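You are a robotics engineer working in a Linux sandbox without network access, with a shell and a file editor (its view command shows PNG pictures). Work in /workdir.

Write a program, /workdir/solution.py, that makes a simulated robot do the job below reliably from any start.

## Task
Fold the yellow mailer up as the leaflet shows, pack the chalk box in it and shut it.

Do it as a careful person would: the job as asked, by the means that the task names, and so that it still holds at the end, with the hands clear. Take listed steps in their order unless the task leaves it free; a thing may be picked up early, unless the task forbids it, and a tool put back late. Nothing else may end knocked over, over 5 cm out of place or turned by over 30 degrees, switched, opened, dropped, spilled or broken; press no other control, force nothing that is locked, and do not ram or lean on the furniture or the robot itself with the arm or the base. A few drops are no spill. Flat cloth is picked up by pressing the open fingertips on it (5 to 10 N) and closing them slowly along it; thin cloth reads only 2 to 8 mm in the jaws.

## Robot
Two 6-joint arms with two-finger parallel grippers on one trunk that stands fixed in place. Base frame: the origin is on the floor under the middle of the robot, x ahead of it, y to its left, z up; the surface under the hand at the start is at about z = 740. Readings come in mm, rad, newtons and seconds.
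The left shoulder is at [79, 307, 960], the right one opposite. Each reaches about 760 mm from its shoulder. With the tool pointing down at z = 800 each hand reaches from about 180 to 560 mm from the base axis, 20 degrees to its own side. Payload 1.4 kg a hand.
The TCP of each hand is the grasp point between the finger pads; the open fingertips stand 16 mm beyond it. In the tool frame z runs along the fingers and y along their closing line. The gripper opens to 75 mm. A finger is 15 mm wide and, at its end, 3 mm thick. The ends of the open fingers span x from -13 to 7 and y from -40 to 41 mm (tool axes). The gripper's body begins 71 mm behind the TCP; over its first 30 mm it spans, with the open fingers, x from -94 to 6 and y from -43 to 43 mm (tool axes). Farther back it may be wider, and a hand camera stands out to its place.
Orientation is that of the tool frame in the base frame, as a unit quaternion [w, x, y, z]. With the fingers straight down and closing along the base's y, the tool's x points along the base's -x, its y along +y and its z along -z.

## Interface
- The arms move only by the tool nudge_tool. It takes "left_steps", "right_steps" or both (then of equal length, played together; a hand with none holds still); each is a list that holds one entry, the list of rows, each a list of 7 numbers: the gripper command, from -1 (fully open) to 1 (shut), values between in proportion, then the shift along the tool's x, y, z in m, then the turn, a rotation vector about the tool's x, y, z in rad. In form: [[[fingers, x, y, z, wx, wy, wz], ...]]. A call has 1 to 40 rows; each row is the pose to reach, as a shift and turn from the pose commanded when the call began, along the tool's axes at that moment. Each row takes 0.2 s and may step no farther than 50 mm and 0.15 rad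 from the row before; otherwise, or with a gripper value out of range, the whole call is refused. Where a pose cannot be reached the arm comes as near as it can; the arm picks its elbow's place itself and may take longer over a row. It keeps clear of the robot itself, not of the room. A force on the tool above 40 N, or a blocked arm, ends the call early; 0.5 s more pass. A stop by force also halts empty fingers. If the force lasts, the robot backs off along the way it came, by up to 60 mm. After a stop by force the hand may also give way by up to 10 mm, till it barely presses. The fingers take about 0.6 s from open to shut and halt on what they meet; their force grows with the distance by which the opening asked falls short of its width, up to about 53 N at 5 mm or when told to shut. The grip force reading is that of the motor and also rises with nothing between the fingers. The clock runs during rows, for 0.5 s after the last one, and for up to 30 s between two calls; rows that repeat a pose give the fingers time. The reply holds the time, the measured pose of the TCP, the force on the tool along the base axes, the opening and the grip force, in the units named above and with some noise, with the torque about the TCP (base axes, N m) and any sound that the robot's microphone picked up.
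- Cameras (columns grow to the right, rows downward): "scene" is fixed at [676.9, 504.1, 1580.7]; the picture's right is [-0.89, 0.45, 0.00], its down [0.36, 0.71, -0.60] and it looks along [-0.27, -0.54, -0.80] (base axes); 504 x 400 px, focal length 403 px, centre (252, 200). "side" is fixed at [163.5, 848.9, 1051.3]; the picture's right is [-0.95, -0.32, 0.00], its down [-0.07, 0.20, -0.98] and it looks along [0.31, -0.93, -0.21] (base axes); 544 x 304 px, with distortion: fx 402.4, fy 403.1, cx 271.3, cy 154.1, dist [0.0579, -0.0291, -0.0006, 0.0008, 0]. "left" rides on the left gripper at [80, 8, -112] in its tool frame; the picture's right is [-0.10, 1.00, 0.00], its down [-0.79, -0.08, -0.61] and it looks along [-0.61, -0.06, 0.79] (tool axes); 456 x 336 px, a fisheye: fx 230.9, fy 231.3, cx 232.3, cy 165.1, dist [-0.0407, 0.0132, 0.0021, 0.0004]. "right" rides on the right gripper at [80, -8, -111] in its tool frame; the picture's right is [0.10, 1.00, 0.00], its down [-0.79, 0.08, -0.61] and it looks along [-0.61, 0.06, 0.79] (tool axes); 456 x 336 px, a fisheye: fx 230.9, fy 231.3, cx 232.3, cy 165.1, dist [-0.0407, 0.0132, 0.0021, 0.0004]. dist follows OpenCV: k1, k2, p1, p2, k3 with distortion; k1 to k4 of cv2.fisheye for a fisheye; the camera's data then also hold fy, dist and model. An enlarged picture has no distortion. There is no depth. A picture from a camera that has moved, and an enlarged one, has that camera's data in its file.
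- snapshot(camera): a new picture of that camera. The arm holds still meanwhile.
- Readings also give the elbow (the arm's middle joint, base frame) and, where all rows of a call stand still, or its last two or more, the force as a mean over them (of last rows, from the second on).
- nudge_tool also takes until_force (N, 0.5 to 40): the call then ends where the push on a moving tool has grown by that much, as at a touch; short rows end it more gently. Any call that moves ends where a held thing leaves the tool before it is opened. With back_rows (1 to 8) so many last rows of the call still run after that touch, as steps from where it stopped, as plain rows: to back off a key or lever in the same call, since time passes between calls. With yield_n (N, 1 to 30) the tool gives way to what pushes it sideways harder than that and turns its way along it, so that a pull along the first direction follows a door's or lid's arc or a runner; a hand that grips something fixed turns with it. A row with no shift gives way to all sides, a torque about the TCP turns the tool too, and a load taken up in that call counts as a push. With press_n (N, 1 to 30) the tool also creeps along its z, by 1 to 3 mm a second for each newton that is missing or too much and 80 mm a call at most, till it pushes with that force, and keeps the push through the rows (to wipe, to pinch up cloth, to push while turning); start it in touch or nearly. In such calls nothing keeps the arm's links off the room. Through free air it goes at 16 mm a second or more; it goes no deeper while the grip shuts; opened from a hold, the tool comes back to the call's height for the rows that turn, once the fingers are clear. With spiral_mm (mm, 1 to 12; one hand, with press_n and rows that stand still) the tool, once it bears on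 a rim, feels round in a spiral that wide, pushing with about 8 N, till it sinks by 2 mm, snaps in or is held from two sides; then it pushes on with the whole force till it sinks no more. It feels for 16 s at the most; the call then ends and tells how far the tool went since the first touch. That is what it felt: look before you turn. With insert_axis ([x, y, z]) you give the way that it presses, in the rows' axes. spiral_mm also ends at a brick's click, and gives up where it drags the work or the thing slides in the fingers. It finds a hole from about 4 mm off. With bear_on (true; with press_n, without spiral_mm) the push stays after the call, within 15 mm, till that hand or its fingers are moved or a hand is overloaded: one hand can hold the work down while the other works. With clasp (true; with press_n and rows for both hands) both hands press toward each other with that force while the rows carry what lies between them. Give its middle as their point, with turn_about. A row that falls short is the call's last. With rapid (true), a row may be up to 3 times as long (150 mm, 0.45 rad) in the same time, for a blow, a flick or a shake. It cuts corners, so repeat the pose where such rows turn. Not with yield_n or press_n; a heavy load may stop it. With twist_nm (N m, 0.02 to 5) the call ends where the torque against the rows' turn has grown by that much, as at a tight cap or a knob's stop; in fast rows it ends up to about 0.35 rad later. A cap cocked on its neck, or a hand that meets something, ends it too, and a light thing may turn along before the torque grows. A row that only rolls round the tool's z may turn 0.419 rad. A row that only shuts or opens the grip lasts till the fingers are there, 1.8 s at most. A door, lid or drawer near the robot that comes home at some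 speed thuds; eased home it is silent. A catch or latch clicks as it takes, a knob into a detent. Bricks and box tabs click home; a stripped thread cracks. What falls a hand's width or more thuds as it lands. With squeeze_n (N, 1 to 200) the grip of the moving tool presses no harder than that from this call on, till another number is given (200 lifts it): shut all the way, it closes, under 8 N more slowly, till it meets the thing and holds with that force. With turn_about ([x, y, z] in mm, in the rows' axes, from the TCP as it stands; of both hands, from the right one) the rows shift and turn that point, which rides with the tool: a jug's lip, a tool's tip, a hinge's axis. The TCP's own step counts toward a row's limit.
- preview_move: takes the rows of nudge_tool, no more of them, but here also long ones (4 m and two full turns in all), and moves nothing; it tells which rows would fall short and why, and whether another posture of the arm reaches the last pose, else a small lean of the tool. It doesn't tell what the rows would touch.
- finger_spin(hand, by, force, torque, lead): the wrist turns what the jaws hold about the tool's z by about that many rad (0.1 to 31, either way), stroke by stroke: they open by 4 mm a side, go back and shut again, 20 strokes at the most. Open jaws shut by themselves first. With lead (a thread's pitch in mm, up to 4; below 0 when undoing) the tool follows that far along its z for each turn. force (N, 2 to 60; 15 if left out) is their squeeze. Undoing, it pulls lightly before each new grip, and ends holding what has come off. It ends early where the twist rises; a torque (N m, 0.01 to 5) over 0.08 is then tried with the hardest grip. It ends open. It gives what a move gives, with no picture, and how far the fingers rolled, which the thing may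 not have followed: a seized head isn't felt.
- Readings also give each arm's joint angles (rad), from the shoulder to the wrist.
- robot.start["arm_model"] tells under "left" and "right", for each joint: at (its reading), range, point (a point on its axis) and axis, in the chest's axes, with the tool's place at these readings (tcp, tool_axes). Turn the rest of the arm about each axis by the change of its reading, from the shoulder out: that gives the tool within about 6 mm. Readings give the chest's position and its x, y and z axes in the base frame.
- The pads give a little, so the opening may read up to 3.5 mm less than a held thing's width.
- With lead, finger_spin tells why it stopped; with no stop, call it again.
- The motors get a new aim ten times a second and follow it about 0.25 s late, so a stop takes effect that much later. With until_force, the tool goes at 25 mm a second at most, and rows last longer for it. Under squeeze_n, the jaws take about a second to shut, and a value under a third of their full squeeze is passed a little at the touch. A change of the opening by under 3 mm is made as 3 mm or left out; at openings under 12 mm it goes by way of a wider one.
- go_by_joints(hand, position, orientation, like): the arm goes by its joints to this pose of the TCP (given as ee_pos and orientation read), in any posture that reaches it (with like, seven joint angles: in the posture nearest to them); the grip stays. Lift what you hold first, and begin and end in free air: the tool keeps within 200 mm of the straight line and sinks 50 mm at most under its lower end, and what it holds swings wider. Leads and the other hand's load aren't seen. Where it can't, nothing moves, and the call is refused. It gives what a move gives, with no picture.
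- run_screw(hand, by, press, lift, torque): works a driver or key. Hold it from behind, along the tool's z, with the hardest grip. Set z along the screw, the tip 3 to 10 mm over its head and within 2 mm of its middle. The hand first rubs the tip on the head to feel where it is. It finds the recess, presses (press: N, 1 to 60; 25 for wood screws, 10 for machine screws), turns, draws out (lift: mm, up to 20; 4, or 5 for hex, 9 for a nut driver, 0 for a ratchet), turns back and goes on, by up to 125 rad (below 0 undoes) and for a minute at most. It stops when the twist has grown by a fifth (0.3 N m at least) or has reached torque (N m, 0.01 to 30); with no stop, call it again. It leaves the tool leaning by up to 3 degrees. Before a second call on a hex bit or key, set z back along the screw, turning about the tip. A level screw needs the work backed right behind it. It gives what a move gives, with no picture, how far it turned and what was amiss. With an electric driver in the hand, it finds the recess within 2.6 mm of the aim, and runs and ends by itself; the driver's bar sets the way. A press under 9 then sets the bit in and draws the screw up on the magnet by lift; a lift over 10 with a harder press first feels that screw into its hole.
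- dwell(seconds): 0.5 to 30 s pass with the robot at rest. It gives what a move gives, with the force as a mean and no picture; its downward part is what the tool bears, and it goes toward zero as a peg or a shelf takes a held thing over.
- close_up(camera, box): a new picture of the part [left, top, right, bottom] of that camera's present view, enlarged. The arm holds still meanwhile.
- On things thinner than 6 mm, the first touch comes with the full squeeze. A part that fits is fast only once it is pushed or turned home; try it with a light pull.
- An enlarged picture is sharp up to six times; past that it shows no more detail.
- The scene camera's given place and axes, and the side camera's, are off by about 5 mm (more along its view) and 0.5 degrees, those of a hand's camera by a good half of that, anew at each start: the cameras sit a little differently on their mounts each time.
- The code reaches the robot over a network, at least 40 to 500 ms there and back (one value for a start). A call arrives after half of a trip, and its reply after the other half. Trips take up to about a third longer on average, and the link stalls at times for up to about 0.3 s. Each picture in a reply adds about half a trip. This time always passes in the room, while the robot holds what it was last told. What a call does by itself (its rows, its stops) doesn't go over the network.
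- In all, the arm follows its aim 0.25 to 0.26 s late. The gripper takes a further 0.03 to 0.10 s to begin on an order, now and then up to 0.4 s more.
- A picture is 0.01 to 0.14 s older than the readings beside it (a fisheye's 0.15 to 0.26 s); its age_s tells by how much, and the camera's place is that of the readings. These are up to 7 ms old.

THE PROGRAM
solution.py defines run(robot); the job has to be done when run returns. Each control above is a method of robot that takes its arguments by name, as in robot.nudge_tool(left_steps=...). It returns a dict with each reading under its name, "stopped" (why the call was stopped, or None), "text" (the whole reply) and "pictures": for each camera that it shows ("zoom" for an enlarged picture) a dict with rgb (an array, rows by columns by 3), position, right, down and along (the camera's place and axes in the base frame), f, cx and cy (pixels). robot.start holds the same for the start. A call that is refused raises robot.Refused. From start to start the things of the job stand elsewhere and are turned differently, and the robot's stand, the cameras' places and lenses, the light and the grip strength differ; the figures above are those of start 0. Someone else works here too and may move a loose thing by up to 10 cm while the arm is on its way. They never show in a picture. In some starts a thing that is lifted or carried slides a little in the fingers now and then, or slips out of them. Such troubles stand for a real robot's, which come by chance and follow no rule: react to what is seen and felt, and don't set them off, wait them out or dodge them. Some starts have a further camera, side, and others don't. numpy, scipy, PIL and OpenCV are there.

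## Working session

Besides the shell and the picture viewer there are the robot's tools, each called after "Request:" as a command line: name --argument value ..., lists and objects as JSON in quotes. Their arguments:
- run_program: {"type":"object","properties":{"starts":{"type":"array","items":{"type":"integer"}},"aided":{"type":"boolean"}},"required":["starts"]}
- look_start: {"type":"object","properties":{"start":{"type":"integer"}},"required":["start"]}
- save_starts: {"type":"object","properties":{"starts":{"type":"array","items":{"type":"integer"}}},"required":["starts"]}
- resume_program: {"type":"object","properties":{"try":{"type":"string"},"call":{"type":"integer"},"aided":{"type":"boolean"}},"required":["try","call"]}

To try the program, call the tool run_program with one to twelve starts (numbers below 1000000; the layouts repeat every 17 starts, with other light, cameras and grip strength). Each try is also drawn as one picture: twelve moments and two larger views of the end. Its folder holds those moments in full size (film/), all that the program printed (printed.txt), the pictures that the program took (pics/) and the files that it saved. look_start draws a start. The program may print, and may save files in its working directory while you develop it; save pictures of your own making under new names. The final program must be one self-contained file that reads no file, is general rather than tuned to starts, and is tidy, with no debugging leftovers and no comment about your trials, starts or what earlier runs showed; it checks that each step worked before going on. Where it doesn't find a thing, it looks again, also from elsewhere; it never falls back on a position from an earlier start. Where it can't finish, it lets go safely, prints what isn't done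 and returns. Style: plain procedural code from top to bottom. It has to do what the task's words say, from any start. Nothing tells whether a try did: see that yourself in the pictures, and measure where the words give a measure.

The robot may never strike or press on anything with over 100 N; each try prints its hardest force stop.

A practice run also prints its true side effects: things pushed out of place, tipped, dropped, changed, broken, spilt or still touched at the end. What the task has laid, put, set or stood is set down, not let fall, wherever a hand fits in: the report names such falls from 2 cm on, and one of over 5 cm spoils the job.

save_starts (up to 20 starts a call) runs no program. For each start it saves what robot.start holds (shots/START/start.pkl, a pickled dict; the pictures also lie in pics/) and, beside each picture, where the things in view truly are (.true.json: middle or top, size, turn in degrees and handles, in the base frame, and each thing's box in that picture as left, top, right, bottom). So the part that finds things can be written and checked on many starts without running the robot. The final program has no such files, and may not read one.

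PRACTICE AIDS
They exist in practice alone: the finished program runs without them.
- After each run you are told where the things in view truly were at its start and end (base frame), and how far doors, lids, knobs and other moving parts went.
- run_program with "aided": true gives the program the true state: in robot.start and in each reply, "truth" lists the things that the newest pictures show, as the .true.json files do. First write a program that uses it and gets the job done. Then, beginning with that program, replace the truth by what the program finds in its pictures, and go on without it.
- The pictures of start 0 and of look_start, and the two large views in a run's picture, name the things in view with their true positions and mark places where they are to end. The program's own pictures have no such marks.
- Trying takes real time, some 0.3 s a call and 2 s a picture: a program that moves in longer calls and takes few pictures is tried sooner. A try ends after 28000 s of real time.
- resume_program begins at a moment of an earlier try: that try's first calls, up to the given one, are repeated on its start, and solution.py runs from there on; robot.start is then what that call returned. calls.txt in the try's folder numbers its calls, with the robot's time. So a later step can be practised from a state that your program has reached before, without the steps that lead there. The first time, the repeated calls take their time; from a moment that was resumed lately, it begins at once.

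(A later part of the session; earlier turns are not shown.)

Request:
run_program --starts '[0,3,5,15,16,10,13]' --aided true

```text
start 0: the program ran to its end; ended at 1390 s after 622 calls; force stops 1, the hardest at 40 N; side effects: none; picture: runs/061_start0/film.png
truly, at the start (base frame, mm): yellow mailer middle [360.0, -37.0, 741.0], turned -73.0 degrees; chalk box middle [449.0, -312.0, 752.0], turned -96.0 degrees; yellow mailer inside top [363.0, -36.0, 742.0], turned -73.0 degrees; yellow mailer right front ear middle [318.0, -173.0, 741.0], turned to -0.0 degrees (shut 90.0, open 0.0); bed knob middle [284.0, 565.0, 753.0], turned 90.0 degrees; yellow mailer right inner wall middle [413.0, -207.0, 741.0], turned to 0.0 degrees (shut 90.0, open 0.0); yellow mailer right wall top middle [404.0, -180.0, 741.0], turned to 0.0 degrees (shut 90.0, open 0.0); yellow mailer right outer wall middle [396.0, -153.0, 741.0], turned to 0.0 degrees (shut 90.0, open 0.0); bed knob middle [324.0, 615.0, 753.0], turned 90.0 degrees; yellow mailer front wall middle [282.0, -61.0, 741.0], turned to 0.0 degrees (shut 90.0, open 0.0); tennis ball middle [537.0, 387.0, 773.0], turned 82.0 degrees; yellow mailer right back ear middle [471.0, -125.0, 741.0], turned to 0.0 degrees (shut 90.0, open 0.0); crown board middle [474.0, 575.0, 744.0], turned -89.0 degrees; shelf divider middle [314.0, 690.0, 767.0], turned -85.0 degrees; yellow mailer back wall middle [438.0, -12.0, 741.0], turned to -0.0 degrees (shut 90.0, open 0.0); yellow mailer left inner wall middle [307.0, 133.0, 741.0], turned to 0.0 degrees (shut 90.0, open 0.0)
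truly, at the end (base frame, mm): yellow mailer middle [378.0, 190.0, 741.0], turned -140.0 degrees; chalk box middle [397.0, 1.0, 752.0], turned -89.0 degrees; yellow mailer inside top [381.0, 187.0, 742.0], turned -140.0 degrees; yellow mailer tuck flap middle [407.0, 155.0, 924.0], turned to 17.3 degrees (shut 90.0, open 0.0); yellow mailer front wall middle [342.0, 233.0, 767.0], turned to 90.1 degrees (shut 90.0, open 0.0); yellow mailer lid middle [413.0, 149.0, 848.0], turned to 0.9 degrees (shut 90.0, open 0.0); yellow mailer left wall top middle [450.0, 250.0, 793.0], turned to 91.1 degrees (shut 90.0, open 0.0); yellow mailer left front ear middle [429.0, 274.0, 765.0], turned to 89.5 degrees (shut 90.0, open 0.0); yellow mailer left lid wing middle [494.0, 218.0, 850.0], turned to 0.1 degrees (shut 90.0, open 0.0); yellow mailer left inner wall middle [448.0, 249.0, 767.0], turned to 88.1 degrees (shut 90.0, open 0.0); yellow mailer left outer wall middle [451.0, 252.0, 767.0], turned to 89.5 degrees (shut 90.0, open 0.0); yellow mailer right wall top middle [306.0, 129.0, 793.0], turned to 90.2 degrees (shut 90.0, open 0.0); yellow mailer right front ear middle [286.0, 154.0, 765.0], turned to 89.5 degrees (shut 90.0, open 0.0); yellow mailer right lid wing middle [331.0, 80.0, 850.0], turned to 1.5 degrees (shut 90.0, open 0.0); yellow mailer right inner wall middle [308.0, 131.0, 767.0], turned to 90.1 degrees (shut 90.0, open 0.0); yellow mailer right outer wall middle [305.0, 128.0, 767.0], turned to 89.5 degrees (shut 90.0, open 0.0)
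truly, parts that move: yellow mailer right front ear turns from 90 (shut) to 0 (open) degrees: -0 at the start, -38.3 to 148.2 on the way, 89.5 at the end; yellow mailer right inner wall turns from 90 (shut) to 0 (open) degrees: 0 at the start, 0 to 100.1 on the way, 90.1 at the end; yellow mailer right wall top turns from 90 (shut) to 0 (open) degrees: 0 at the start, -1.4 to 100.4 on the way, 90.2 at the end; yellow mailer right outer wall turns from 90 (shut) to 0 (open) degrees: 0 at the start, -0.2 to 90.5 on the way, 89.5 at the end; yellow mailer front wall turns from 90 (shut) to 0 (open) degrees: 0 at the start, -0.1 to 151.6 on the way, 90.1 at the end; yellow mailer right back ear turns from 90 (shut) to 0 (open) degrees: 0 at the start, -27.6 to 150.1 on the way, 89.5 at the end; yellow mailer back wall turns from 90 (shut) to 0 (open) degrees: -0 at the start, -0.1 to 151.6 on the way, 90.6 at the end; yellow mailer left inner wall turns from 90 (shut) to 0 (open) degrees: 0 at the start, -0.8 to 111.1 on the way, 88.1 at the end
The job is not done: the front wall is not in the fingers

start 3: the program ran to its end; ended at 1114 s after 516 calls; force stops 0; side effects: none; picture: runs/061_start3/film.png
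truly, at the start (base frame, mm): yellow mailer middle [247.0, 77.0, 741.0], turned -91.0 degrees; chalk box middle [404.0, -200.0, 752.0], turned 35.0 degrees; yellow mailer inside top [251.0, 77.0, 742.0], turned -91.0 degrees; yellow mailer left back ear middle [331.0, 192.0, 741.0], turned to 0.0 degrees (shut 90.0, open 0.0); yellow mailer back wall middle [329.0, 75.0, 741.0], turned to -0.0 degrees (shut 90.0, open 0.0); yellow mailer left outer wall middle [251.0, 199.0, 741.0], turned to 0.0 degrees (shut 90.0, open 0.0); yellow mailer left wall top middle [251.0, 227.0, 741.0], turned to 0.0 degrees (shut 90.0, open 0.0); yellow mailer left lid wing middle [415.0, 179.0, 741.0], turned to 0.0 degrees (shut 90.0, open 0.0); yellow mailer lid middle [410.0, 73.0, 741.0], turned to -0.0 degrees (shut 90.0, open 0.0); yellow mailer left inner wall middle [252.0, 255.0, 741.0], turned to 0.0 degrees (shut 90.0, open 0.0); yellow mailer left front ear middle [170.0, 197.0, 741.0], turned to -0.0 degrees (shut 90.0, open 0.0); yellow mailer front wall middle [166.0, 79.0, 741.0], turned to 0.0 degrees (shut 90.0, open 0.0); yellow mailer right back ear middle [325.0, -43.0, 741.0], turned to 0.0 degrees (shut 90.0, open 0.0); yellow mailer tuck flap middle [488.0, 71.0, 741.0], turned to -0.0 degrees (shut 90.0, open 0.0); yellow mailer right outer wall middle [244.0, -45.0, 741.0], turned to 0.0 degrees (shut 90.0, open 0.0); yellow mailer right lid wing middle [410.0, -34.0, 741.0], turned to 0.0 degrees (shut 90.0, open 0.0)
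truly, at the end (base frame, mm): yellow mailer middle [367.0, 1.0, 741.0], turned 6.0 degrees; chalk box middle [549.0, -189.0, 752.0], turned 90.0 degrees; yellow mailer inside top [367.0, 5.0, 742.0], turned 6.0 degrees; yellow mailer tuck flap middle [352.0, 136.0, 906.0], turned to 19.6 degrees (shut 90.0, open 0.0); yellow mailer lid middle [355.0, 107.0, 835.0], turned to 0.8 degrees (shut 90.0, open 0.0); yellow mailer left lid wing middle [249.0, 96.0, 837.0], turned to 0.3 degrees (shut 90.0, open 0.0); tennis ball middle [486.0, 395.0, 773.0], turned 95.0 degrees; yellow mailer right lid wing middle [461.0, 120.0, 837.0], turned to 0.2 degrees (shut 90.0, open 0.0); yellow mailer left front ear middle [257.0, -73.0, 765.0], turned to -13.3 degrees (shut 90.0, open 0.0); yellow mailer back wall middle [359.0, 70.0, 764.0], turned to 61.3 degrees (shut 90.0, open 0.0); yellow mailer left back ear middle [242.0, 55.0, 762.0], turned to 0.2 degrees (shut 90.0, open 0.0); yellow mailer front wall middle [373.0, -54.0, 767.0], turned to 90.3 degrees (shut 90.0, open 0.0); bed knob middle [234.0, 615.0, 753.0], turned 90.0 degrees; yellow mailer right back ear middle [476.0, 82.0, 762.0], turned to 0.2 degrees (shut 90.0, open 0.0); crown board middle [424.0, 625.0, 744.0], turned -89.0 degrees; yellow mailer left outer wall middle [246.0, -12.0, 741.0], turned to 0.1 degrees (shut 90.0, open 0.0)
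truly, parts that move: yellow mailer left back ear turns from 90 (shut) to 0 (open) degrees: 0 at the start, 0 to 0.3 on the way, 0.2 at the end; yellow mailer back wall turns from 90 (shut) to 0 (open) degrees: -0 at the start, -0.2 to 118.5 on the way, 61.3 at the end; yellow mailer left outer wall turns from 90 (shut) to 0 (open) degrees: 0 at the start, -0.2 to 0.5 on the way, 0.1 at the end; yellow mailer left wall top turns from 90 (shut) to 0 (open) degrees: 0 at the start, -0.4 to 11.7 on the way, -0.3 at the end; yellow mailer left lid wing turns from 90 (shut) to 0 (open) degrees: 0 at the start, 0 to 0.4 on the way, 0.3 at the end; yellow mailer lid turns from 90 (shut) to 0 (open) degrees: -0 at the start, -3.8 to 11.4 on the way, 0.8 at the end; yellow mailer left inner wall turns from 90 (shut) to 0 (open) degrees: 0 at the start, -0.2 to 46.5 on the way, 21.4 at the end; yellow mailer left front ear turns from 90 (shut) to 0 (open) degrees: -0 at the start, -38.5 to 0.3 on the way, -13.3 at the end
The job is not done: the back wall is not upright

start 5: the program ran to its end; ended at 1138 s after 535 calls; force stops 0; side effects: none; picture: runs/061_start5/film.png
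truly, at the start (base frame, mm): yellow mailer middle [456.0, 195.0, 741.0], turned -60.0 degrees; chalk box middle [515.0, -186.0, 752.0], turned 64.0 degrees; yellow mailer inside top [459.0, 197.0, 742.0], turned -60.0 degrees; yellow mailer left front ear middle [327.0, 257.0, 741.0], turned to -0.0 degrees (shut 90.0, open 0.0); yellow mailer left outer wall middle [395.0, 300.0, 741.0], turned to -0.0 degrees (shut 90.0, open 0.0); yellow mailer left wall top middle [381.0, 325.0, 741.0], turned to 0.0 degrees (shut 90.0, open 0.0); yellow mailer front wall middle [385.0, 154.0, 741.0], turned to 0.0 degrees (shut 90.0, open 0.0); yellow mailer left inner wall middle [367.0, 349.0, 741.0], turned to 0.0 degrees (shut 90.0, open 0.0); yellow mailer left back ear middle [466.0, 337.0, 741.0], turned to 0.0 degrees (shut 90.0, open 0.0); yellow mailer back wall middle [527.0, 236.0, 741.0], turned to -0.0 degrees (shut 90.0, open 0.0); yellow mailer right front ear middle [445.0, 53.0, 741.0], turned to -0.0 degrees (shut 90.0, open 0.0); yellow mailer right outer wall middle [517.0, 89.0, 741.0], turned to 0.0 degrees (shut 90.0, open 0.0); yellow mailer left lid wing middle [545.0, 370.0, 741.0], turned to 0.0 degrees (shut 90.0, open 0.0); yellow mailer right wall top middle [531.0, 65.0, 741.0], turned to 0.0 degrees (shut 90.0, open 0.0); yellow mailer lid middle [597.0, 276.0, 741.0], turned to -0.0 degrees (shut 90.0, open 0.0); yellow mailer right back ear middle [584.0, 133.0, 741.0], turned to 0.0 degrees (shut 90.0, open 0.0)
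truly, at the end (base frame, mm): yellow mailer middle [371.0, -5.0, 741.0], turned 6.0 degrees; chalk box middle [553.0, -182.0, 752.0], turned 90.0 degrees; yellow mailer inside top [370.0, -1.0, 742.0], turned 6.0 degrees; yellow mailer tuck flap middle [356.0, 132.0, 905.0], turned to 20.9 degrees (shut 90.0, open 0.0); yellow mailer lid middle [360.0, 102.0, 834.0], turned to 0.9 degrees (shut 90.0, open 0.0); yellow mailer left lid wing middle [253.0, 92.0, 836.0], turned to 0.3 degrees (shut 90.0, open 0.0); yellow mailer right lid wing middle [466.0, 115.0, 836.0], turned to 0.2 degrees (shut 90.0, open 0.0); yellow mailer left front ear middle [262.0, -81.0, 766.0], turned to -20.4 degrees (shut 90.0, open 0.0); yellow mailer back wall middle [364.0, 63.0, 764.0], turned to 60.2 degrees (shut 90.0, open 0.0); yellow mailer front wall middle [377.0, -61.0, 767.0], turned to 91.0 degrees (shut 90.0, open 0.0); yellow mailer left back ear middle [247.0, 50.0, 762.0], turned to 0.3 degrees (shut 90.0, open 0.0); bed knob middle [384.0, 615.0, 753.0], turned 90.0 degrees; yellow mailer right back ear middle [481.0, 75.0, 762.0], turned to 0.2 degrees (shut 90.0, open 0.0); yellow mailer right front ear middle [494.0, -55.0, 766.0], turned to -15.4 degrees (shut 90.0, open 0.0); yellow mailer left outer wall middle [250.0, -18.0, 741.0], turned to -0.6 degrees (shut 90.0, open 0.0); yellow mailer left inner wall middle [195.0, -24.0, 750.0], turned to 21.8 degrees (shut 90.0, open 0.0)
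truly, parts that move: yellow mailer left front ear turns from 90 (shut) to 0 (open) degrees: -0 at the start, -44.4 to 0.2 on the way, -20.4 at the end; yellow mailer left outer wall turns from 90 (shut) to 0 (open) degrees: -0 at the start, -0.6 to -0 on the way, -0.6 at the end; yellow mailer left wall top turns from 90 (shut) to 0 (open) degrees: 0 at the start, -0.1 to 12.8 on the way, 0.3 at the end; yellow mailer front wall turns from 90 (shut) to 0 (open) degrees: 0 at the start, -0.1 to 153.1 on the way, 91 at the end; yellow mailer left inner wall turns from 90 (shut) to 0 (open) degrees: 0 at the start, -0.6 to 46.5 on the way, 21.8 at the end; yellow mailer left back ear turns from 90 (shut) to 0 (open) degrees: 0 at the start, -0.1 to 0.5 on the way, 0.3 at the end; yellow mailer back wall turns from 90 (shut) to 0 (open) degrees: -0 at the start, -0.1 to 115.9 on the way, 60.2 at the end; yellow mailer right front ear turns from 90 (shut) to 0 (open) degrees: -0 at the start, -44.4 to 0.2 on the way, -15.4 at the end
The job is not done: the back wall is not upright

start 15: the program ran to its end; ended at 1077 s after 523 calls; force stops 0; side effects: none; picture: runs/061_start15/film.png
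truly, at the start (base frame, mm): yellow mailer middle [295.0, 62.0, 741.0], turned -64.0 degrees; chalk box middle [242.0, -260.0, 752.0], turned 35.0 degrees; yellow mailer inside top [299.0, 64.0, 742.0], turned -64.0 degrees; yellow mailer back wall middle [369.0, 99.0, 741.0], turned to -0.0 degrees (shut 90.0, open 0.0); yellow mailer left back ear middle [315.0, 203.0, 741.0], turned to 0.0 degrees (shut 90.0, open 0.0); yellow mailer left outer wall middle [241.0, 171.0, 741.0], turned to -0.0 degrees (shut 90.0, open 0.0); yellow mailer front wall middle [222.0, 26.0, 741.0], turned to 0.0 degrees (shut 90.0, open 0.0); yellow mailer left wall top middle [228.0, 197.0, 741.0], turned to 0.0 degrees (shut 90.0, open 0.0); yellow mailer lid middle [441.0, 135.0, 741.0], turned to -0.0 degrees (shut 90.0, open 0.0); yellow mailer left front ear middle [171.0, 132.0, 741.0], turned to -0.0 degrees (shut 90.0, open 0.0); yellow mailer left lid wing middle [395.0, 231.0, 741.0], turned to 0.0 degrees (shut 90.0, open 0.0); yellow mailer right back ear middle [420.0, -8.0, 741.0], turned to 0.0 degrees (shut 90.0, open 0.0); yellow mailer left inner wall middle [216.0, 222.0, 741.0], turned to 0.0 degrees (shut 90.0, open 0.0); yellow mailer right outer wall middle [349.0, -47.0, 741.0], turned to 0.0 degrees (shut 90.0, open 0.0); yellow mailer right wall top middle [362.0, -73.0, 741.0], turned to 0.0 degrees (shut 90.0, open 0.0); yellow mailer right lid wing middle [490.0, 40.0, 741.0], turned to 0.0 degrees (shut 90.0, open 0.0)
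truly, at the end (base frame, mm): yellow mailer middle [351.0, 4.0, 741.0], turned 4.0 degrees; chalk box middle [536.0, -179.0, 752.0], turned 91.0 degrees; yellow mailer inside top [351.0, 8.0, 742.0], turned 4.0 degrees; yellow mailer tuck flap middle [341.0, 139.0, 907.0], turned to 19.3 degrees (shut 90.0, open 0.0); yellow mailer lid middle [343.0, 110.0, 835.0], turned to 0.7 degrees (shut 90.0, open 0.0); yellow mailer left lid wing middle [237.0, 103.0, 837.0], turned to 0.2 degrees (shut 90.0, open 0.0); yellow mailer right lid wing middle [450.0, 119.0, 837.0], turned to 0.1 degrees (shut 90.0, open 0.0); yellow mailer left front ear middle [239.0, -67.0, 766.0], turned to -16.9 degrees (shut 90.0, open 0.0); yellow mailer back wall middle [346.0, 72.0, 764.0], turned to 61.7 degrees (shut 90.0, open 0.0); yellow mailer left back ear middle [229.0, 63.0, 763.0], turned to 0.3 degrees (shut 90.0, open 0.0); yellow mailer front wall middle [355.0, -51.0, 767.0], turned to 90.9 degrees (shut 90.0, open 0.0); tennis ball middle [558.0, 439.0, 773.0], turned 123.0 degrees; bed knob middle [234.0, 615.0, 753.0], turned 90.0 degrees; yellow mailer right back ear middle [464.0, 80.0, 763.0], turned to 0.4 degrees (shut 90.0, open 0.0); yellow mailer right front ear middle [472.0, -50.0, 766.0], turned to -17.0 degrees (shut 90.0, open 0.0); crown board middle [424.0, 625.0, 744.0], turned -89.0 degrees
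truly, parts that move: yellow mailer back wall turns from 90 (shut) to 0 (open) degrees: -0 at the start, -0.2 to 117.9 on the way, 61.7 at the end; yellow mailer left back ear turns from 90 (shut) to 0 (open) degrees: 0 at the start, 0 to 0.4 on the way, 0.3 at the end; yellow mailer left outer wall turns from 90 (shut) to 0 (open) degrees: -0 at the start, -5.8 to 0.4 on the way, 0.1 at the end; yellow mailer front wall turns from 90 (shut) to 0 (open) degrees: 0 at the start, 0 to 154 on the way, 90.9 at the end; yellow mailer left wall top turns from 90 (shut) to 0 (open) degrees: 0 at the start, -5 to 12.6 on the way, -1.5 at the end; yellow mailer lid turns from 90 (shut) to 0 (open) degrees: -0 at the start, -3 to 11.2 on the way, 0.7 at the end; yellow mailer left front ear turns from 90 (shut) to 0 (open) degrees: -0 at the start, -47.2 to 0.6 on the way, -16.9 at the end; yellow mailer left lid wing turns from 90 (shut) to 0 (open) degrees: 0 at the start, 0 to 0.3 on the way, 0.2 at the end
The job is not done: the back wall is not upright

start 16: the program ran to its end; ended at 1626 s after 626 calls; force stops 2, the hardest at 40 N; side effects: none; picture: runs/061_start16/film.png
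truly, at the start (base frame, mm): yellow mailer middle [341.0, 119.0, 741.0], turned -111.0 degrees; chalk box middle [399.0, -85.0, 753.0], turned -126.0 degrees; yellow mailer inside top [345.0, 118.0, 742.0], turned -111.0 degrees; yellow mailer left front ear middle [309.0, 258.0, 741.0], turned to -0.0 degrees (shut 90.0, open 0.0); yellow mailer left outer wall middle [385.0, 233.0, 741.0], turned to 0.0 degrees (shut 90.0, open 0.0); yellow mailer left wall top middle [396.0, 259.0, 741.0], turned to 0.0 degrees (shut 90.0, open 0.0); yellow mailer front wall middle [265.0, 149.0, 741.0], turned to 0.0 degrees (shut 90.0, open 0.0); yellow mailer left inner wall middle [406.0, 285.0, 741.0], turned to 0.0 degrees (shut 90.0, open 0.0); yellow mailer left back ear middle [459.0, 200.0, 741.0], turned to 0.0 degrees (shut 90.0, open 0.0); yellow mailer back wall middle [417.0, 89.0, 741.0], turned to -0.0 degrees (shut 90.0, open 0.0); yellow mailer right front ear middle [223.0, 39.0, 741.0], turned to -0.0 degrees (shut 90.0, open 0.0); yellow mailer left lid wing middle [533.0, 158.0, 741.0], turned to 0.0 degrees (shut 90.0, open 0.0); yellow mailer right outer wall middle [296.0, 6.0, 741.0], turned to 0.0 degrees (shut 90.0, open 0.0); yellow mailer lid middle [493.0, 60.0, 741.0], turned to 0.0 degrees (shut 90.0, open 0.0); yellow mailer right wall top middle [286.0, -21.0, 741.0], turned to -0.0 degrees (shut 90.0, open 0.0); yellow mailer right back ear middle [373.0, -20.0, 741.0], turned to 0.0 degrees (shut 90.0, open 0.0)
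truly, at the end (base frame, mm): yellow mailer middle [389.0, 71.0, 804.0], turned -112.0 degrees; chalk box middle [443.0, -147.0, 752.0], turned -89.0 degrees; yellow mailer inside top [390.0, 70.0, 801.0], turned -112.0 degrees; yellow mailer left front ear middle [445.0, 152.0, 830.0], turned to 89.5 degrees (shut 90.0, open 0.0); yellow mailer left outer wall middle [449.0, 150.0, 799.0], turned to 89.5 degrees (shut 90.0, open 0.0); yellow mailer left inner wall middle [447.0, 145.0, 799.0], turned to 87.7 degrees (shut 90.0, open 0.0); yellow mailer front wall middle [410.0, 68.0, 862.0], turned to 90.4 degrees (shut 90.0, open 0.0); yellow mailer left wall top middle [472.0, 139.0, 801.0], turned to 91.5 degrees (shut 90.0, open 0.0); yellow mailer left back ear middle [448.0, 145.0, 767.0], turned to 89.5 degrees (shut 90.0, open 0.0); tennis ball middle [500.0, 493.0, 773.0], turned 82.0 degrees; yellow mailer right front ear middle [375.0, -21.0, 846.0], turned to 89.5 degrees (shut 90.0, open 0.0); yellow mailer right outer wall middle [378.0, -27.0, 815.0], turned to 89.5 degrees (shut 90.0, open 0.0); yellow mailer right inner wall middle [379.0, -23.0, 815.0], turned to 84.1 degrees (shut 90.0, open 0.0); yellow mailer right back ear middle [379.0, -28.0, 783.0], turned to 89.5 degrees (shut 90.0, open 0.0); yellow mailer right lid wing middle [454.0, -74.0, 764.0], turned to -1.8 degrees (shut 90.0, open 0.0); yellow mailer back wall middle [416.0, 55.0, 751.0], turned to 90.3 degrees (shut 90.0, open 0.0)
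truly, parts that move: yellow mailer left front ear turns from 90 (shut) to 0 (open) degrees: -0 at the start, -55.8 to 148.4 on the way, 89.5 at the end; yellow mailer left outer wall turns from 90 (shut) to 0 (open) degrees: 0 at the start, -0.2 to 90.5 on the way, 89.5 at the end; yellow mailer left wall top turns from 90 (shut) to 0 (open) degrees: 0 at the start, -0.9 to 100.3 on the way, 91.5 at the end; yellow mailer front wall turns from 90 (shut) to 0 (open) degrees: 0 at the start, 0 to 155.9 on the way, 90.4 at the end; yellow mailer left inner wall turns from 90 (shut) to 0 (open) degrees: 0 at the start, -0.9 to 109.6 on the way, 87.7 at the end; yellow mailer left back ear turns from 90 (shut) to 0 (open) degrees: 0 at the start, -22.5 to 147.3 on the way, 89.5 at the end; yellow mailer back wall turns from 90 (shut) to 0 (open) degrees: -0 at the start, -0.2 to 149.6 on the way, 90.3 at the end; yellow mailer right front ear turns from 90 (shut) to 0 (open) degrees: -0 at the start, -55.8 to 149.6 on the way, 89.5 at the end
The job is not done: the front wall is not in the fingers

start 10: the program ran to its end; ended at 1212 s after 556 calls; force stops 0; side effects: none; picture: runs/061_start10/film.png
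truly, at the start (base frame, mm): yellow mailer middle [362.0, 154.0, 741.0], turned -51.0 degrees; chalk box middle [484.0, -80.0, 752.0], turned -121.0 degrees; yellow mailer inside top [365.0, 157.0, 742.0], turned -51.0 degrees; yellow mailer left outer wall middle [285.0, 249.0, 741.0], turned to 0.0 degrees (shut 90.0, open 0.0); yellow mailer left wall top middle [267.0, 271.0, 741.0], turned to 0.0 degrees (shut 90.0, open 0.0); yellow mailer left back ear middle [350.0, 296.0, 741.0], turned to 0.0 degrees (shut 90.0, open 0.0); yellow mailer left inner wall middle [250.0, 292.0, 741.0], turned to 0.0 degrees (shut 90.0, open 0.0); yellow mailer left front ear middle [225.0, 195.0, 741.0], turned to -0.0 degrees (shut 90.0, open 0.0); yellow mailer back wall middle [426.0, 206.0, 741.0], turned to -0.0 degrees (shut 90.0, open 0.0); yellow mailer left lid wing middle [423.0, 341.0, 741.0], turned to 0.0 degrees (shut 90.0, open 0.0); yellow mailer front wall middle [299.0, 103.0, 741.0], turned to 0.0 degrees (shut 90.0, open 0.0); yellow mailer lid middle [488.0, 257.0, 741.0], turned to -0.0 degrees (shut 90.0, open 0.0); yellow mailer right outer wall middle [439.0, 60.0, 741.0], turned to 0.0 degrees (shut 90.0, open 0.0); yellow mailer right back ear middle [499.0, 114.0, 741.0], turned to 0.0 degrees (shut 90.0, open 0.0); yellow mailer tuck flap middle [549.0, 306.0, 741.0], turned to -0.0 degrees (shut 90.0, open 0.0); tennis ball middle [487.0, 478.0, 773.0], turned 55.0 degrees
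truly, at the end (base frame, mm): yellow mailer middle [374.0, -5.0, 741.0], turned 5.0 degrees; chalk box middle [557.0, -186.0, 752.0], turned -93.0 degrees; yellow mailer inside top [373.0, -1.0, 742.0], turned 5.0 degrees; yellow mailer tuck flap middle [362.0, 128.0, 907.0], turned to 24.3 degrees (shut 90.0, open 0.0); yellow mailer lid middle [364.0, 101.0, 835.0], turned to 0.5 degrees (shut 90.0, open 0.0); yellow mailer left lid wing middle [258.0, 92.0, 837.0], turned to 0.3 degrees (shut 90.0, open 0.0); yellow mailer right lid wing middle [471.0, 111.0, 837.0], turned to 0.2 degrees (shut 90.0, open 0.0); tennis ball middle [487.0, 478.0, 773.0], turned 55.0 degrees; yellow mailer left front ear middle [262.0, -76.0, 765.0], turned to -11.2 degrees (shut 90.0, open 0.0); yellow mailer back wall middle [368.0, 63.0, 764.0], turned to 61.6 degrees (shut 90.0, open 0.0); yellow mailer front wall middle [379.0, -61.0, 767.0], turned to 89.8 degrees (shut 90.0, open 0.0); yellow mailer left back ear middle [250.0, 52.0, 763.0], turned to 0.2 degrees (shut 90.0, open 0.0); yellow mailer right back ear middle [485.0, 73.0, 763.0], turned to 0.2 degrees (shut 90.0, open 0.0); yellow mailer right front ear middle [496.0, -55.0, 765.0], turned to -11.1 degrees (shut 90.0, open 0.0); yellow mailer left outer wall middle [252.0, -16.0, 741.0], turned to 0.1 degrees (shut 90.0, open 0.0); yellow mailer left inner wall middle [198.0, -21.0, 751.0], turned to 22.3 degrees (shut 90.0, open 0.0)
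truly, parts that move: yellow mailer left outer wall turns from 90 (shut) to 0 (open) degrees: 0 at the start, -0.2 to 0.6 on the way, 0.1 at the end; yellow mailer left wall top turns from 90 (shut) to 0 (open) degrees: 0 at the start, -0.6 to 13.4 on the way, -0.4 at the end; yellow mailer left back ear turns from 90 (shut) to 0 (open) degrees: 0 at the start, 0 to 0.4 on the way, 0.2 at the end; yellow mailer left inner wall turns from 90 (shut) to 0 (open) degrees: 0 at the start, -0.6 to 48.8 on the way, 22.3 at the end; yellow mailer left front ear turns from 90 (shut) to 0 (open) degrees: -0 at the start, -33.6 to 0.1 on the way, -11.2 at the end; yellow mailer back wall turns from 90 (shut) to 0 (open) degrees: -0 at the start, -0.2 to 114.6 on the way, 61.6 at the end; yellow mailer left lid wing turns from 90 (shut) to 0 (open) degrees: 0 at the start, 0 to 0.4 on the way, 0.3 at the end; yellow mailer front wall turns from 90 (shut) to 0 (open) degrees: 0 at the start, 0 to 150.9 on the way, 89.8 at the end
The job is not done: the back wall is not upright

start 13: the program ran to its end; ended at 1152 s after 520 calls; force stops 0; side effects: none; picture: runs/061_start13/film.png
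truly, at the start (base frame, mm): yellow mailer middle [278.0, 150.0, 741.0], turned -81.0 degrees; chalk box middle [292.0, -92.0, 753.0], turned 59.0 degrees; yellow mailer inside top [282.0, 150.0, 742.0], turned -81.0 degrees; yellow mailer left back ear middle [340.0, 278.0, 741.0], turned to 0.0 degrees (shut 90.0, open 0.0); yellow mailer left outer wall middle [260.0, 270.0, 741.0], turned to -0.0 degrees (shut 90.0, open 0.0); yellow mailer left wall top middle [256.0, 298.0, 741.0], turned to 0.0 degrees (shut 90.0, open 0.0); yellow mailer left inner wall middle [252.0, 326.0, 741.0], turned to 0.0 degrees (shut 90.0, open 0.0); yellow mailer back wall middle [359.0, 162.0, 741.0], turned to -0.0 degrees (shut 90.0, open 0.0); yellow mailer left front ear middle [181.0, 255.0, 741.0], turned to -0.0 degrees (shut 90.0, open 0.0); yellow mailer left lid wing middle [425.0, 280.0, 741.0], turned to 0.0 degrees (shut 90.0, open 0.0); yellow mailer lid middle [439.0, 174.0, 741.0], turned to -0.0 degrees (shut 90.0, open 0.0); yellow mailer front wall middle [197.0, 138.0, 741.0], turned to 0.0 degrees (shut 90.0, open 0.0); yellow mailer right back ear middle [375.0, 45.0, 741.0], turned to 0.0 degrees (shut 90.0, open 0.0); yellow mailer tuck flap middle [516.0, 185.0, 741.0], turned to -0.0 degrees (shut 90.0, open 0.0); yellow mailer right outer wall middle [296.0, 29.0, 741.0], turned to -0.0 degrees (shut 90.0, open 0.0); yellow mailer right lid wing middle [457.0, 69.0, 741.0], turned to 0.0 degrees (shut 90.0, open 0.0)
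truly, at the end (base frame, mm): yellow mailer middle [369.0, 3.0, 741.0], turned 5.0 degrees; chalk box middle [549.0, -180.0, 752.0], turned 92.0 degrees; yellow mailer inside top [369.0, 7.0, 742.0], turned 5.0 degrees; yellow mailer tuck flap middle [358.0, 137.0, 907.0], turned to 18.6 degrees (shut 90.0, open 0.0); yellow mailer lid middle [360.0, 109.0, 836.0], turned to 0.7 degrees (shut 90.0, open 0.0); yellow mailer left lid wing middle [254.0, 101.0, 838.0], turned to 0.3 degrees (shut 90.0, open 0.0); yellow mailer right lid wing middle [467.0, 119.0, 837.0], turned to 0.3 degrees (shut 90.0, open 0.0); yellow mailer back wall middle [363.0, 71.0, 764.0], turned to 61.8 degrees (shut 90.0, open 0.0); yellow mailer left front ear middle [257.0, -67.0, 765.0], turned to -10.3 degrees (shut 90.0, open 0.0); tennis ball middle [535.0, 476.0, 773.0], turned 71.0 degrees; yellow mailer left back ear middle [246.0, 60.0, 763.0], turned to 0.2 degrees (shut 90.0, open 0.0); yellow mailer front wall middle [374.0, -53.0, 767.0], turned to 89.5 degrees (shut 90.0, open 0.0); yellow mailer right back ear middle [481.0, 80.0, 763.0], turned to 0.3 degrees (shut 90.0, open 0.0); yellow mailer right front ear middle [491.0, -47.0, 765.0], turned to -10.2 degrees (shut 90.0, open 0.0); yellow mailer left outer wall middle [248.0, -7.0, 741.0], turned to 0.1 degrees (shut 90.0, open 0.0); yellow mailer left inner wall middle [194.0, -12.0, 751.0], turned to 22.4 degrees (shut 90.0, open 0.0)
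truly, parts that move: yellow mailer left back ear turns from 90 (shut) to 0 (open) degrees: 0 at the start, 0 to 0.3 on the way, 0.2 at the end; yellow mailer left outer wall turns from 90 (shut) to 0 (open) degrees: -0 at the start, -0.2 to 0.4 on the way, 0.1 at the end; yellow mailer left wall top turns from 90 (shut) to 0 (open) degrees: 0 at the start, -1 to 11.8 on the way, -0.6 at the end; yellow mailer left inner wall turns from 90 (shut) to 0 (open) degrees: 0 at the start, -0.6 to 50.8 on the way, 22.4 at the end; yellow mailer back wall turns from 90 (shut) to 0 (open) degrees: -0 at the start, -0.2 to 118 on the way, 61.8 at the end; yellow mailer left front ear turns from 90 (shut) to 0 (open) degrees: -0 at the start, -30.3 to 0.3 on the way, -10.3 at the end; yellow mailer left lid wing turns from 90 (shut) to 0 (open) degrees: 0 at the start, 0 to 0.4 on the way, 0.3 at the end; yellow mailer lid turns from 90 (shut) to 0 (open) degrees: -0 at the start, -2.9 to 11.4 on the way, 0.7 at the end
The job is not done: the back wall is not upright
```

```bash
cd /workdir; for s in 3 5 10; do echo "--- $s"; sed -n '/== fold_back/,$p' runs/061_start$s/log.txt | cut -c1-150 | head -16; done; for s in 0 16; do echo "--- $s"; sed -n '/== fold_back/,$p' runs/061_start$s/log.txt | cut -c1-170 | grep -v -E "ear held|hold \|" | head -90; done
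```

```text
--- 3
== fold_back_wall call 216 t 502 real 1099
521 hold | R[-7 -18 -1] F[-2 2 26]
523 look13 q0.90 M[365 43] 88 err[-0.9 0.8] -0.1 
538 lifted | L[37 25 180] F[0 -2 0] | R[-6 -18 0] F[0 1 26] | back=85 flap=26 lid=10
554 back 122 | L[39 25 30] F[4 -2 -1] | R[-5 -19 0] F[0 0 26] | back=118 flap=22 lid=-4
572 hold | R[-62 20 1] F[-3 0 17] | back=54 flap=20 lid=0
572 fenced | L[86 27 27] F[0 1 0] | R[-62 20 1] F[-3 0 17]
   mailer now [362.8  31.6] 86
600 back held | L[39 27 2] F[10 1 4] | R[-69 14 1] F[-7 -1 20] | back=100 rfe=-16
   mailer now [363.  -12.3] 96
615 look14 q0.85 M[364 -10] 96 err[-0.1 0.3] 0.0 | back=54 lfe=-15 rfe=-14
615 SETBACK the back wall is not upright | L[138 52 252] F[0 0 0] | R[-26 71 251] F[0 0 0]
632 look15 q0.90 M[364 -10] 96 err[-0.3 0.2] -0.0 ri:17/21
   mailer now [361.2  30. ] 90
676 look16 q0.91 M[361 38] 90 err[-0.5 -0. ] 0.1 
690 hold | R[-8 -19 0] F[1 -1 25]
--- 5
== fold_back_wall call 234 t 532 real 1181
550 hold | R[-8 -15 0] F[1 -1 24]
552 look14 q0.91 M[359 36] 87 err[0.4 -0.4] 0.3 flap:25/20
567 lifted | L[38 24 180] F[0 0 0] | R[-7 -15 0] F[2 -2 23] | back=84 flap=26 lid=11
582 back 122 | L[39 25 30] F[4 1 1] | R[-8 -14 0] F[1 -1 24] | back=116 flap=22 lid=-1
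600 hold | R[-64 22 0] F[1 -1 14] | back=54
600 fenced | L[87 25 27] F[0 1 1] | R[-64 22 0] F[1 -1 14]
   mailer now [363.4  23.2] 85
627 back held | L[37 25 -1] F[7 0 0] | R[-71 23 0] F[-5 -1 17] | back=96 lid=2
   mailer now [359.8 -25. ] 96
643 look15 q0.85 M[354 -21] 96 err[1.8 -0.3] 0.4 lbe:5/0 lid:-3/0 rbe:6/0 flap:25/21 rw:5/0 | back=53 rfe=-16
643 SETBACK the back wall is not upright | L[142 48 250] F[-1 0 0] | R[-25 66 249] F[-1 1 -1]
660 look16 q0.85 M[354 -22] 96 err[0.8 -0. ] 0.2 li:26/22 lbe:4/0 ro:4/0 lw:4/0 rt:-7/0 flap:28/21
   mailer now [370.8  32.2] 90
705 look17 q0.90 M[361 42] 90 err[0.9 0.3] 0.3 flap:24/21
719 hold | R[-7 -16 0] F[1 -2 23]
--- 10
== fold_back_wall call 255 t 591 real 1311
609 hold | R[-6 -16 -1] F[1 -2 24]
612 look16 q0.87 M[364 45] 87 err[-0.2 0.7] -0.1 flap:27/23
627 lifted | L[36 24 179] F[2 -1 0] | R[-6 -16 -1] F[1 -3 23] | back=85 flap=30 lid=10
642 back 122 | L[42 25 30] F[3 1 2] | R[-6 -16 -1] F[1 -1 24] | back=114 flap=25 lid=-2
661 hold | R[-64 24 -1] F[-2 2 16] | back=55
661 fenced | L[86 25 28] F[0 1 1] | R[-64 24 -1] F[-2 2 16]
   mailer now [375.2  31.2] 85
689 back held | L[38 27 -1] F[7 1 1] | R[-70 24 0] F[-5 -1 19] | back=96 lid=2 rfe=-13
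   mailer now [366.4  -6.1] 93
705 look17 q0.82 M[355 0] 93 err[1.3 1.5] -0.0 lbe:-8/0 | back=54 lfe=-13 rfe=-11
705 SETBACK the back wall is not upright | L[129 52 251] F[1 0 0] | R[-36 61 249] F[-1 0 0]
723 look18 q0.84 M[355 0] 93 err[1.2 1.6] -0.0 lo:4/0 lt:12/0 lbe:4/0 lw:5/0 ro:4/0 rbe:4/0 ri:26/23 rt:-8/0 rw:5/0
   mailer now [375.6  31. ] 90
768 look19 q0.85 M[364 40] 91 err[0.4 0.8] 0.2 
782 hold | R[-6 -16 -1] F[2 -1 23]
--- 0
== fold_back_wall call 237 t 532 real 1154
550 look14 q0.93 M[360 41] 85 err[-1.5 -0.2] -0.0 
564 lifted | L[38 25 178] F[0 1 -1] | R[-8 -16 0] F[0 -1 23] | back=86 flap=24 lid=10
579 back 122 | L[43 24 29] F[3 -3 0] | R[-8 -15 0] F[1 0 23] | back=114 flap=22 lid=-5
596 fenced | L[86 24 28] F[-1 1 1] | R[-65 23 1] F[-1 1 18]
   mailer now [353.8  31.4] 82
624 back held | L[21 20 16] F[5 1 5] | R[-65 23 1] F[-1 0 17] | back=146 lbe=-11 rbe=-11
638 look15 q0.92 M[356 32] 84 err[0.1 1. ] 0.4 | back=85 lbe=-1 li=23 rbe=-1
638 SETBACK the back wall is not upright | L[83 73 251] F[0 0 -1] | R[-84 56 250] F[0 0 0]
648 look16 q0.92 M[357 32] 84 err[0.2 -0. ] 0.1 li:29/23 lt:-6/0
686 look17 q0.92 M[357 31] 84 err[-0.8 -0.5] 0.0 flap:23/20
695 fenced | L[77 20 35] F[2 -2 -1] | R[-63 23 0] F[-1 1 16]
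722 back held | L[13 18 19] F[2 0 11] | R[-63 23 1] F[-1 1 17] | back=152 flap=18 lbe=-28 lid=-6 rbe=-28
738 look18 q0.92 M[354 23] 85 err[-0.5 0.3] 0.1 | back=91 lbe=-13 lid=0 rbe=-13
== fold_ears left call 344 t 738 real 1576
   mailer now [401.   0.] 0
771 look19 q0.93 M[405 0] -0 err[-0.1 0.9] 0.1 
788 look20 q0.90 M[405 -1] -0 err[-0.1 -0.6] 0.1 
819 look21 q0.91 M[404 -1] -0 err[-0.2 -1. ] -0.0 | lbe=89
852 look22 q0.90 M[404 -2] -0 err[-0.2 -1.1] -0.0 | lfe=88
859 look23 q0.92 M[405 -1] -0 err[-0.1 -0.1] 0.0 
== fold_ears right call 404 t 859 real 1807
876 look24 q0.88 M[405 1] -0 err[0.1 1.3] 0.0 
908 look25 q0.89 M[405 1] -0 err[0.1 1.6] -0.1 | rbe=89
942 look26 q0.88 M[405 1] -0 err[-0.5 1.8] -0.1 | rfe=88
950 look27 q0.93 M[405 0] -0 err[-0.6 0.8] -0.1 lw:3/0
== fold_side_wall left call 452 t 950 real 1989
967 look28 q0.91 M[405 -1] -0 err[-0.4 -1. ] -0.2 
981 raised | L[-20 98 43] F[-1 2 0] | R[-20 -51 1] F[1 1 24] | li=28 lo=86 lt=0
996 ridge | L[-21 85 27] F[-2 3 29] op43.5 | li=43 lo=89 lt=100
1003 rolled | L[-19 75 41] F[-4 2 0] op40.5 | li=52 lt=62
STOP stopped in row 9 (left hand): the held thing left the tool; the commanded pose is now the measured one
KEY right hand out of reach, approached as far as the arm can : the arm would meet the robot's body; short by 19.0 mm and 0.052 rad)
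1011 pinched | L[-18 93 22] F[-1 0 0] op5.4 | li=111 lt=69
KEY heard click, click
1016 dragged | L[-19 94 11] F[3 -2 20] op6.5 | li=87 lt=93
   mailer now [328.  -44.8] 2
   mailer now [343. -52.] 11
1029 look29 q0.91 M[347 -52] 11 err[0.3 -0.1] 0.2 li:96/87 lt:90/93 lfe:86/90
== press_tabs_home left call 496 t 1029 real 2164
== fold_side_wall right call 496 t 1029 real 2165
   mailer now [405.   -1.6] 0
1063 look30 q0.90 M[408 -1] -0 err[0.1 0.4] 0.5 | front=90
1079 look31 q0.87 M[408 -1] -0 err[-0.5 0.8] 0.3 
1092 raised | L[-18 53 2] F[-1 1 25] | R[-20 -98 44] F[-1 -2 1] | back=88 ri=27 ro=88
1108 ridge | R[-21 -87 25] F[1 0 27] op42.9 | ri=43 rt=100
1114 rolled | R[-20 -77 41] F[-3 -5 1] op40.2 | ri=54 rt=60
STOP stopped in row 13 (right hand): the held thing left the tool; the commanded pose is now the measured one
1122 pinched | R[-17 -92 22] F[0 0 1] op5.7 | front=88 ri=99 rt=82
KEY right hand out of reach, approached as far as the arm can 4: the arm would meet the robot's body; short by 4.0 mm and 0.017 rad)
KEY heard click, click
1127 dragged | R[-19 -90 12] F[4 3 20] op6.5 | ri=87 rt=94
   mailer now [381.4 -12.8] -14
STOP stopped in row 4 (left hand): the force on the tool passed its limit at 40 N (the readings are from after the 
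1131 SETBACK the arm was stopped: stopped in row 4 (left hand): the force on the tool passed its limit at 40 N (the readings are from after the stop); the commanded pose 
1138 look32 q0.76 M[381 -17] -11 err[-0.1 0.2] -0.1 rfe:97/90 ri:74/90 rt:1/90 ro:58/90 rbe:74/90 lbe:95/90 lt:97/91 lfe:125/90
== press_tabs_home right call 554 t 1138 real 2421
== pack_chalk call 554 t 1138 real 2421
1138 green [0. 0. 0.]
   mailer now [403.8  -0.8] 0
1191 look33 q0.88 M[407 -2] -0 err[-0.5 -0.2] 0.1 flap:13/17 | front=90
1204 over chalk [1. -0.7] | R[142 -178 64] F[-3 -1 0] op75.1
   chalk now [396.0, -3.0, 830.0] -90.0 8
   mailer now [372. 168.] -47
   chalk now [394.0, 2.0, 755.0] -89.0 7
   mailer now [378.  189.9] -50
1217 set | R[-6 4 4] F[0 2 -1] op51.8 | back=91
   chalk now [396.0, 1.0, 752.0] -89.0 0
1225 look34 q0.15 M[386 121] 37 err[55.1 -41.3] 87.0 
1225 green [0. 0. 0.]
1225 SETBACK the chalk box is not in the mailer | L[55 -100 253] F[-1 0 0] | R[185 -206 251] F[1 2 1]
1233 look35 q0.85 M[382 188] -50 err[1. -1.1] -0.0 rfe:147/90 rt:95/90 rbe:96/90 lbe:85/90 lt:100/91 lfe:145/90 flap:21/17
1233 green [0. 0. 0.]
KEY left hand out of reach, approached as far as the arm can nt 6 at its end (1 is at the shoulder); short by 2.0 mm and 0.052 rad)
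KEY left hand out of reach, approached as far as the arm can nt 6 at its end (1 is at the shoulder); short by 7.0 mm and 0.017 rad)
1266 SETBACK the front wall is not in the fingers | L[-59 40 84] F[-1 0 0] | R[344 -395 223] F[0 0 0]
1276 look36 q0.81 M[381 188] -50 err[-0. -1.8] -0.2 rfe:147/90 rt:94/90 rbe:97/90 li:81/88 lbe:98/90 lt:105/91 rw:6/2 lfe:145/90
1276 green [0. 0. 0.]
KEY left hand out of reach, approached as far as the arm can int 6 at its end (1 is at the shoulder); short by 3.0 mm and 0.07 rad)
KEY left hand out of reach, approached as far as the arm can nt 6 at its end (1 is at the shoulder); short by 7.0 mm and 0.035 rad)
1309 SETBACK the front wall is not in the fingers | L[-61 40 85] F[0 0 0] | R[347 -393 224] F[1 1 1]
1318 look37 q0.83 M[382 188] -50 err[0.7 -1.2] -0.1 rfe:147/90 rbe:96/90 lbe:96/90 lt:101/91 lfe:147/90
1318 green [0. 0. 0.]
KEY left hand out of reach, approached as far as the arm can int 6 at its end (1 is at the shoulder); short by 3.0 mm and 0.07 rad)
KEY left hand out of reach, approached as far as the arm can nt 6 at its end (1 is at the shoulder); short by 7.0 mm and 0.035 rad)
1354 SETBACK the front wall is not in the fingers | L[-59 41 85] F[-1 0 0] | R[346 -393 224] F[1 1 0]
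1363 look38 q0.83 M[382 188] -50 err[0.5 -1. ] -0.1 rfe:146/90 ri:87/90 rbe:95/90 lbe:96/90 lt:101/91 lfe:146/90
END t 1390 real 2804
--- 16
== fold_back_wall call 235 t 622 real 1261
646 look14 q0.91 M[368 33] 87 err[-0.9 0.4] -0.0 
663 lifted | L[39 24 180] F[1 -1 0] | R[-7 -16 2] F[-2 1 24] | back=85 flap=25 lid=10
682 back 122 | L[39 26 30] F[3 1 0] | R[-7 -16 3] F[0 2 24] | back=118 flap=21 lid=-2
705 fenced | L[87 25 27] F[0 0 0] | R[-63 22 3] F[-1 2 17]
   mailer now [361.6  21.2] 86
736 back held | L[38 25 5] F[10 0 6] | R[-62 22 3] F[-1 1 18] | back=138
754 look15 q0.92 M[367 23] 86 err[0.7 0.8] -0.1 flap:24/20 | back=76 flap=20
754 SETBACK the back wall is not upright | L[82 73 255] F[-1 -1 1] | R[-86 62 250] F[-1 0 0]
767 look16 q0.91 M[367 23] 86 err[0.9 1. ] -0.2 li:28/22 lw:4/0 lid:-4/1 ri:15/22 rw:37/0 flap:27/20
809 look17 q0.87 M[369 23] 86 err[0.2 -0.5] -0.1 
821 fenced | L[79 19 35] F[0 -1 2] | R[-62 24 3] F[-3 2 19]
852 back held | L[15 19 18] F[2 2 10] | R[-62 23 3] F[-3 1 18] | back=150 lbe=-22 lid=-4 rbe=-22
871 look18 q0.92 M[368 16] 86 err[0.7 0.7] -0.3 | back=89 lbe=-10 lid=0 rbe=-10
== fold_ears left call 345 t 871 real 1747
   mailer now [396.2  -0.2] 0
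906 look19 q0.94 M[407 1] 1 err[-1.4 1.4] -0.0 | back=88
926 look20 q0.91 M[407 1] 1 err[-1.4 0.3] -0.0 
963 look21 q0.89 M[406 0] 0 err[-1.5 0.2] -0.3 | lbe=88
1003 look22 q0.91 M[406 0] 0 err[-1.5 -0.3] -0.2 lfe:85/88 | lfe=88
1013 look23 q0.93 M[406 0] 0 err[-1. -0.6] -0.2 
== fold_ears right call 406 t 1013 real 2018
1034 look24 q0.84 M[407 1] 0 err[-1.4 0.7] -0.2 
1070 look25 q0.87 M[407 2] 0 err[-1.3 1.4] -0.1 | rbe=89
1110 look26 q0.89 M[407 2] 0 err[-1.1 1.6] -0.3 | rfe=89
1119 look27 q0.94 M[406 2] 1 err[-1. 1.] 0.0 
== fold_side_wall left call 455 t 1119 real 2209
1139 look28 q0.89 M[406 1] 0 err[-1.4 0.2] -0.3 
1156 raised | L[-19 97 43] F[-1 2 3] | R[-21 -50 1] F[-1 -1 26] | li=25 lo=86
1174 ridge | L[-21 85 27] F[1 -1 27] op42.0 | lbe=89 li=46 lo=89 lt=100
1182 rolled | L[-20 77 42] F[-3 4 1] op39.7 | li=54 lt=61
1192 pinched | L[-16 92 23] F[-1 1 0] op5.7 | li=110 lt=71
KEY heard click, click
1198 dragged | L[-18 91 14] F[2 -2 20] op6.3 | li=88 lt=92
1212 look29 q0.88 M[407 2] 1 err[-0.3 0.5] 0.3 lfe:86/90 li:95/88
== press_tabs_home left call 497 t 1212 real 2395
== fold_side_wall right call 497 t 1212 real 2395
1236 look30 q0.84 M[407 2] 1 err[-0.6 1.1] 0.1 flap:22/19
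1252 raised | L[-19 52 1] F[-1 0 25] | R[-20 -98 44] F[-1 -2 3] | ri=26 ro=88
1270 ridge | R[-22 -85 27] F[1 -2 27] op42.8 | ri=43 rt=100
1277 rolled | R[-20 -77 41] F[-3 -3 0] op39.9 | ri=54 ro=90 rt=60
1290 pinched | R[-17 -93 22] F[2 1 0] op5.7 | ri=108 rt=72
KEY heard click, click
1296 dragged | R[-20 -92 12] F[3 1 21] op6.3 | back=89 ri=84 rt=96
1309 look31 q0.88 M[407 2] 0 err[-0.8 0.1] -0.0 rt:91/96 ri:95/84
== press_tabs_home right call 538 t 1309 real 2595
== pack_chalk call 538 t 1309 real 2595
1309 green [0. 0. 0.]
1328 over chalk [2.2 0.4] | R[137 -187 64] F[-3 0 0] op75.0
   chalk now [392.0, -3.0, 830.0] -91.0 9
   mailer now [358.  167.3] -40
   chalk now [393.0, 2.0, 756.0] -90.0 7
   mailer now [370. 202.] -41
1342 set | R[-4 3 4] F[1 2 -2] op51.9
   chalk now [395.0, 1.0, 752.0] -91.0 0
1351 look32 q0.13 M[396 119] 33 err[70.2 -52.2] 74.3 
1351 green [0. 0. 0.]
1351 SETBACK the chalk box is not in the mailer | L[50 -112 253] F[0 -1 1] | R[159 -239 252] F[-1 1 1]
1360 look33 q0.90 M[376 203] -41 err[-0.4 -2. ] -0.1 lfe:84/90 lt:99/92 lbe:86/90 rfe:132/90 rt:100/96 rbe:96/90 ri:77/84 rw:5/2
1360 green [0. 0. 0.]
   chalk now [421.0, -144.0, 752.0] -90.0 0
   mailer now [402.2   3. ] 0
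1417 look34 q0.90 M[409 6] 1 err[-0.9 1. ] 0.5 | front=90
   mailer now [395.2  28.6] 5
1436 over chalk [2. 0.8] | R[19 -147 66] F[-2 0 0] op74.5
STOP stopped in row 5 (right hand): the force on the tool passed its limit at 40 N (the readings are from after the
1440 SETBACK the arm was stopped: stopped in row 5 (right hand): the force on the tool passed its limit at 40 N (the readings are from after the stop); the commanded pose
1450 look35 q0.88 M[399 34] 6 err[-1.4 0.5] -0.0 lfe:107/90 lt:103/92 front:121/90 li:83/88 lbe:98/90 rt:104/96 rbe:98/90
1450 green [0. 0. 0.]
   mailer now [401.2  -0.4] 0
1507 look36 q0.89 M[409 1] 1 err[-1.4 0.3] 0.0 
   mailer now [391.6  22.6] 5
1521 over chalk [1.6 2.7] | R[22 -149 65] F[-1 -1 1] op74.8
   mailer now [381.7  72.8] -29
   chalk now [442.0, -147.0, 752.0] -89.0 0
   mailer now [390.5  70.4] -25
1532 SETBACK the chalk box is not in the fingers | L[-105 330 224] F[1 0 1] | R[23 -143 25] F[-3 -1 13] | rw=-2
1540 look37 q0.42 M[455 48] -19 err[63.2 -1. ] 4.0 lfe:100/90 lo:62/90 lt:27/92 front:123/90 lbe:114/90 back:118/90 rfe:108/90 lw:-2/1 ro:77/90 lid:16/-4 rt:35/96 rbe:97/
1540 green [0. 0. 0.]
1583 SETBACK the front wall is not in the fingers | L[-55 39 27] F[-1 0 1] | R[70 -407 224] F[2 -1 1]
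1592 look38 q0.45 M[455 47] -19 err[63.9 -1.7] 4.3 lfe:67/90 lo:71/90 lt:65/92 front:98/90 li:102/88 back:134/90 rfe:121/90 lw:-3/1 ro:78/90 lid:-18/-4 rt:89/96 rbe:97/90
   mailer now [401.4  66.9] -22
END t 1626 real 3167
```

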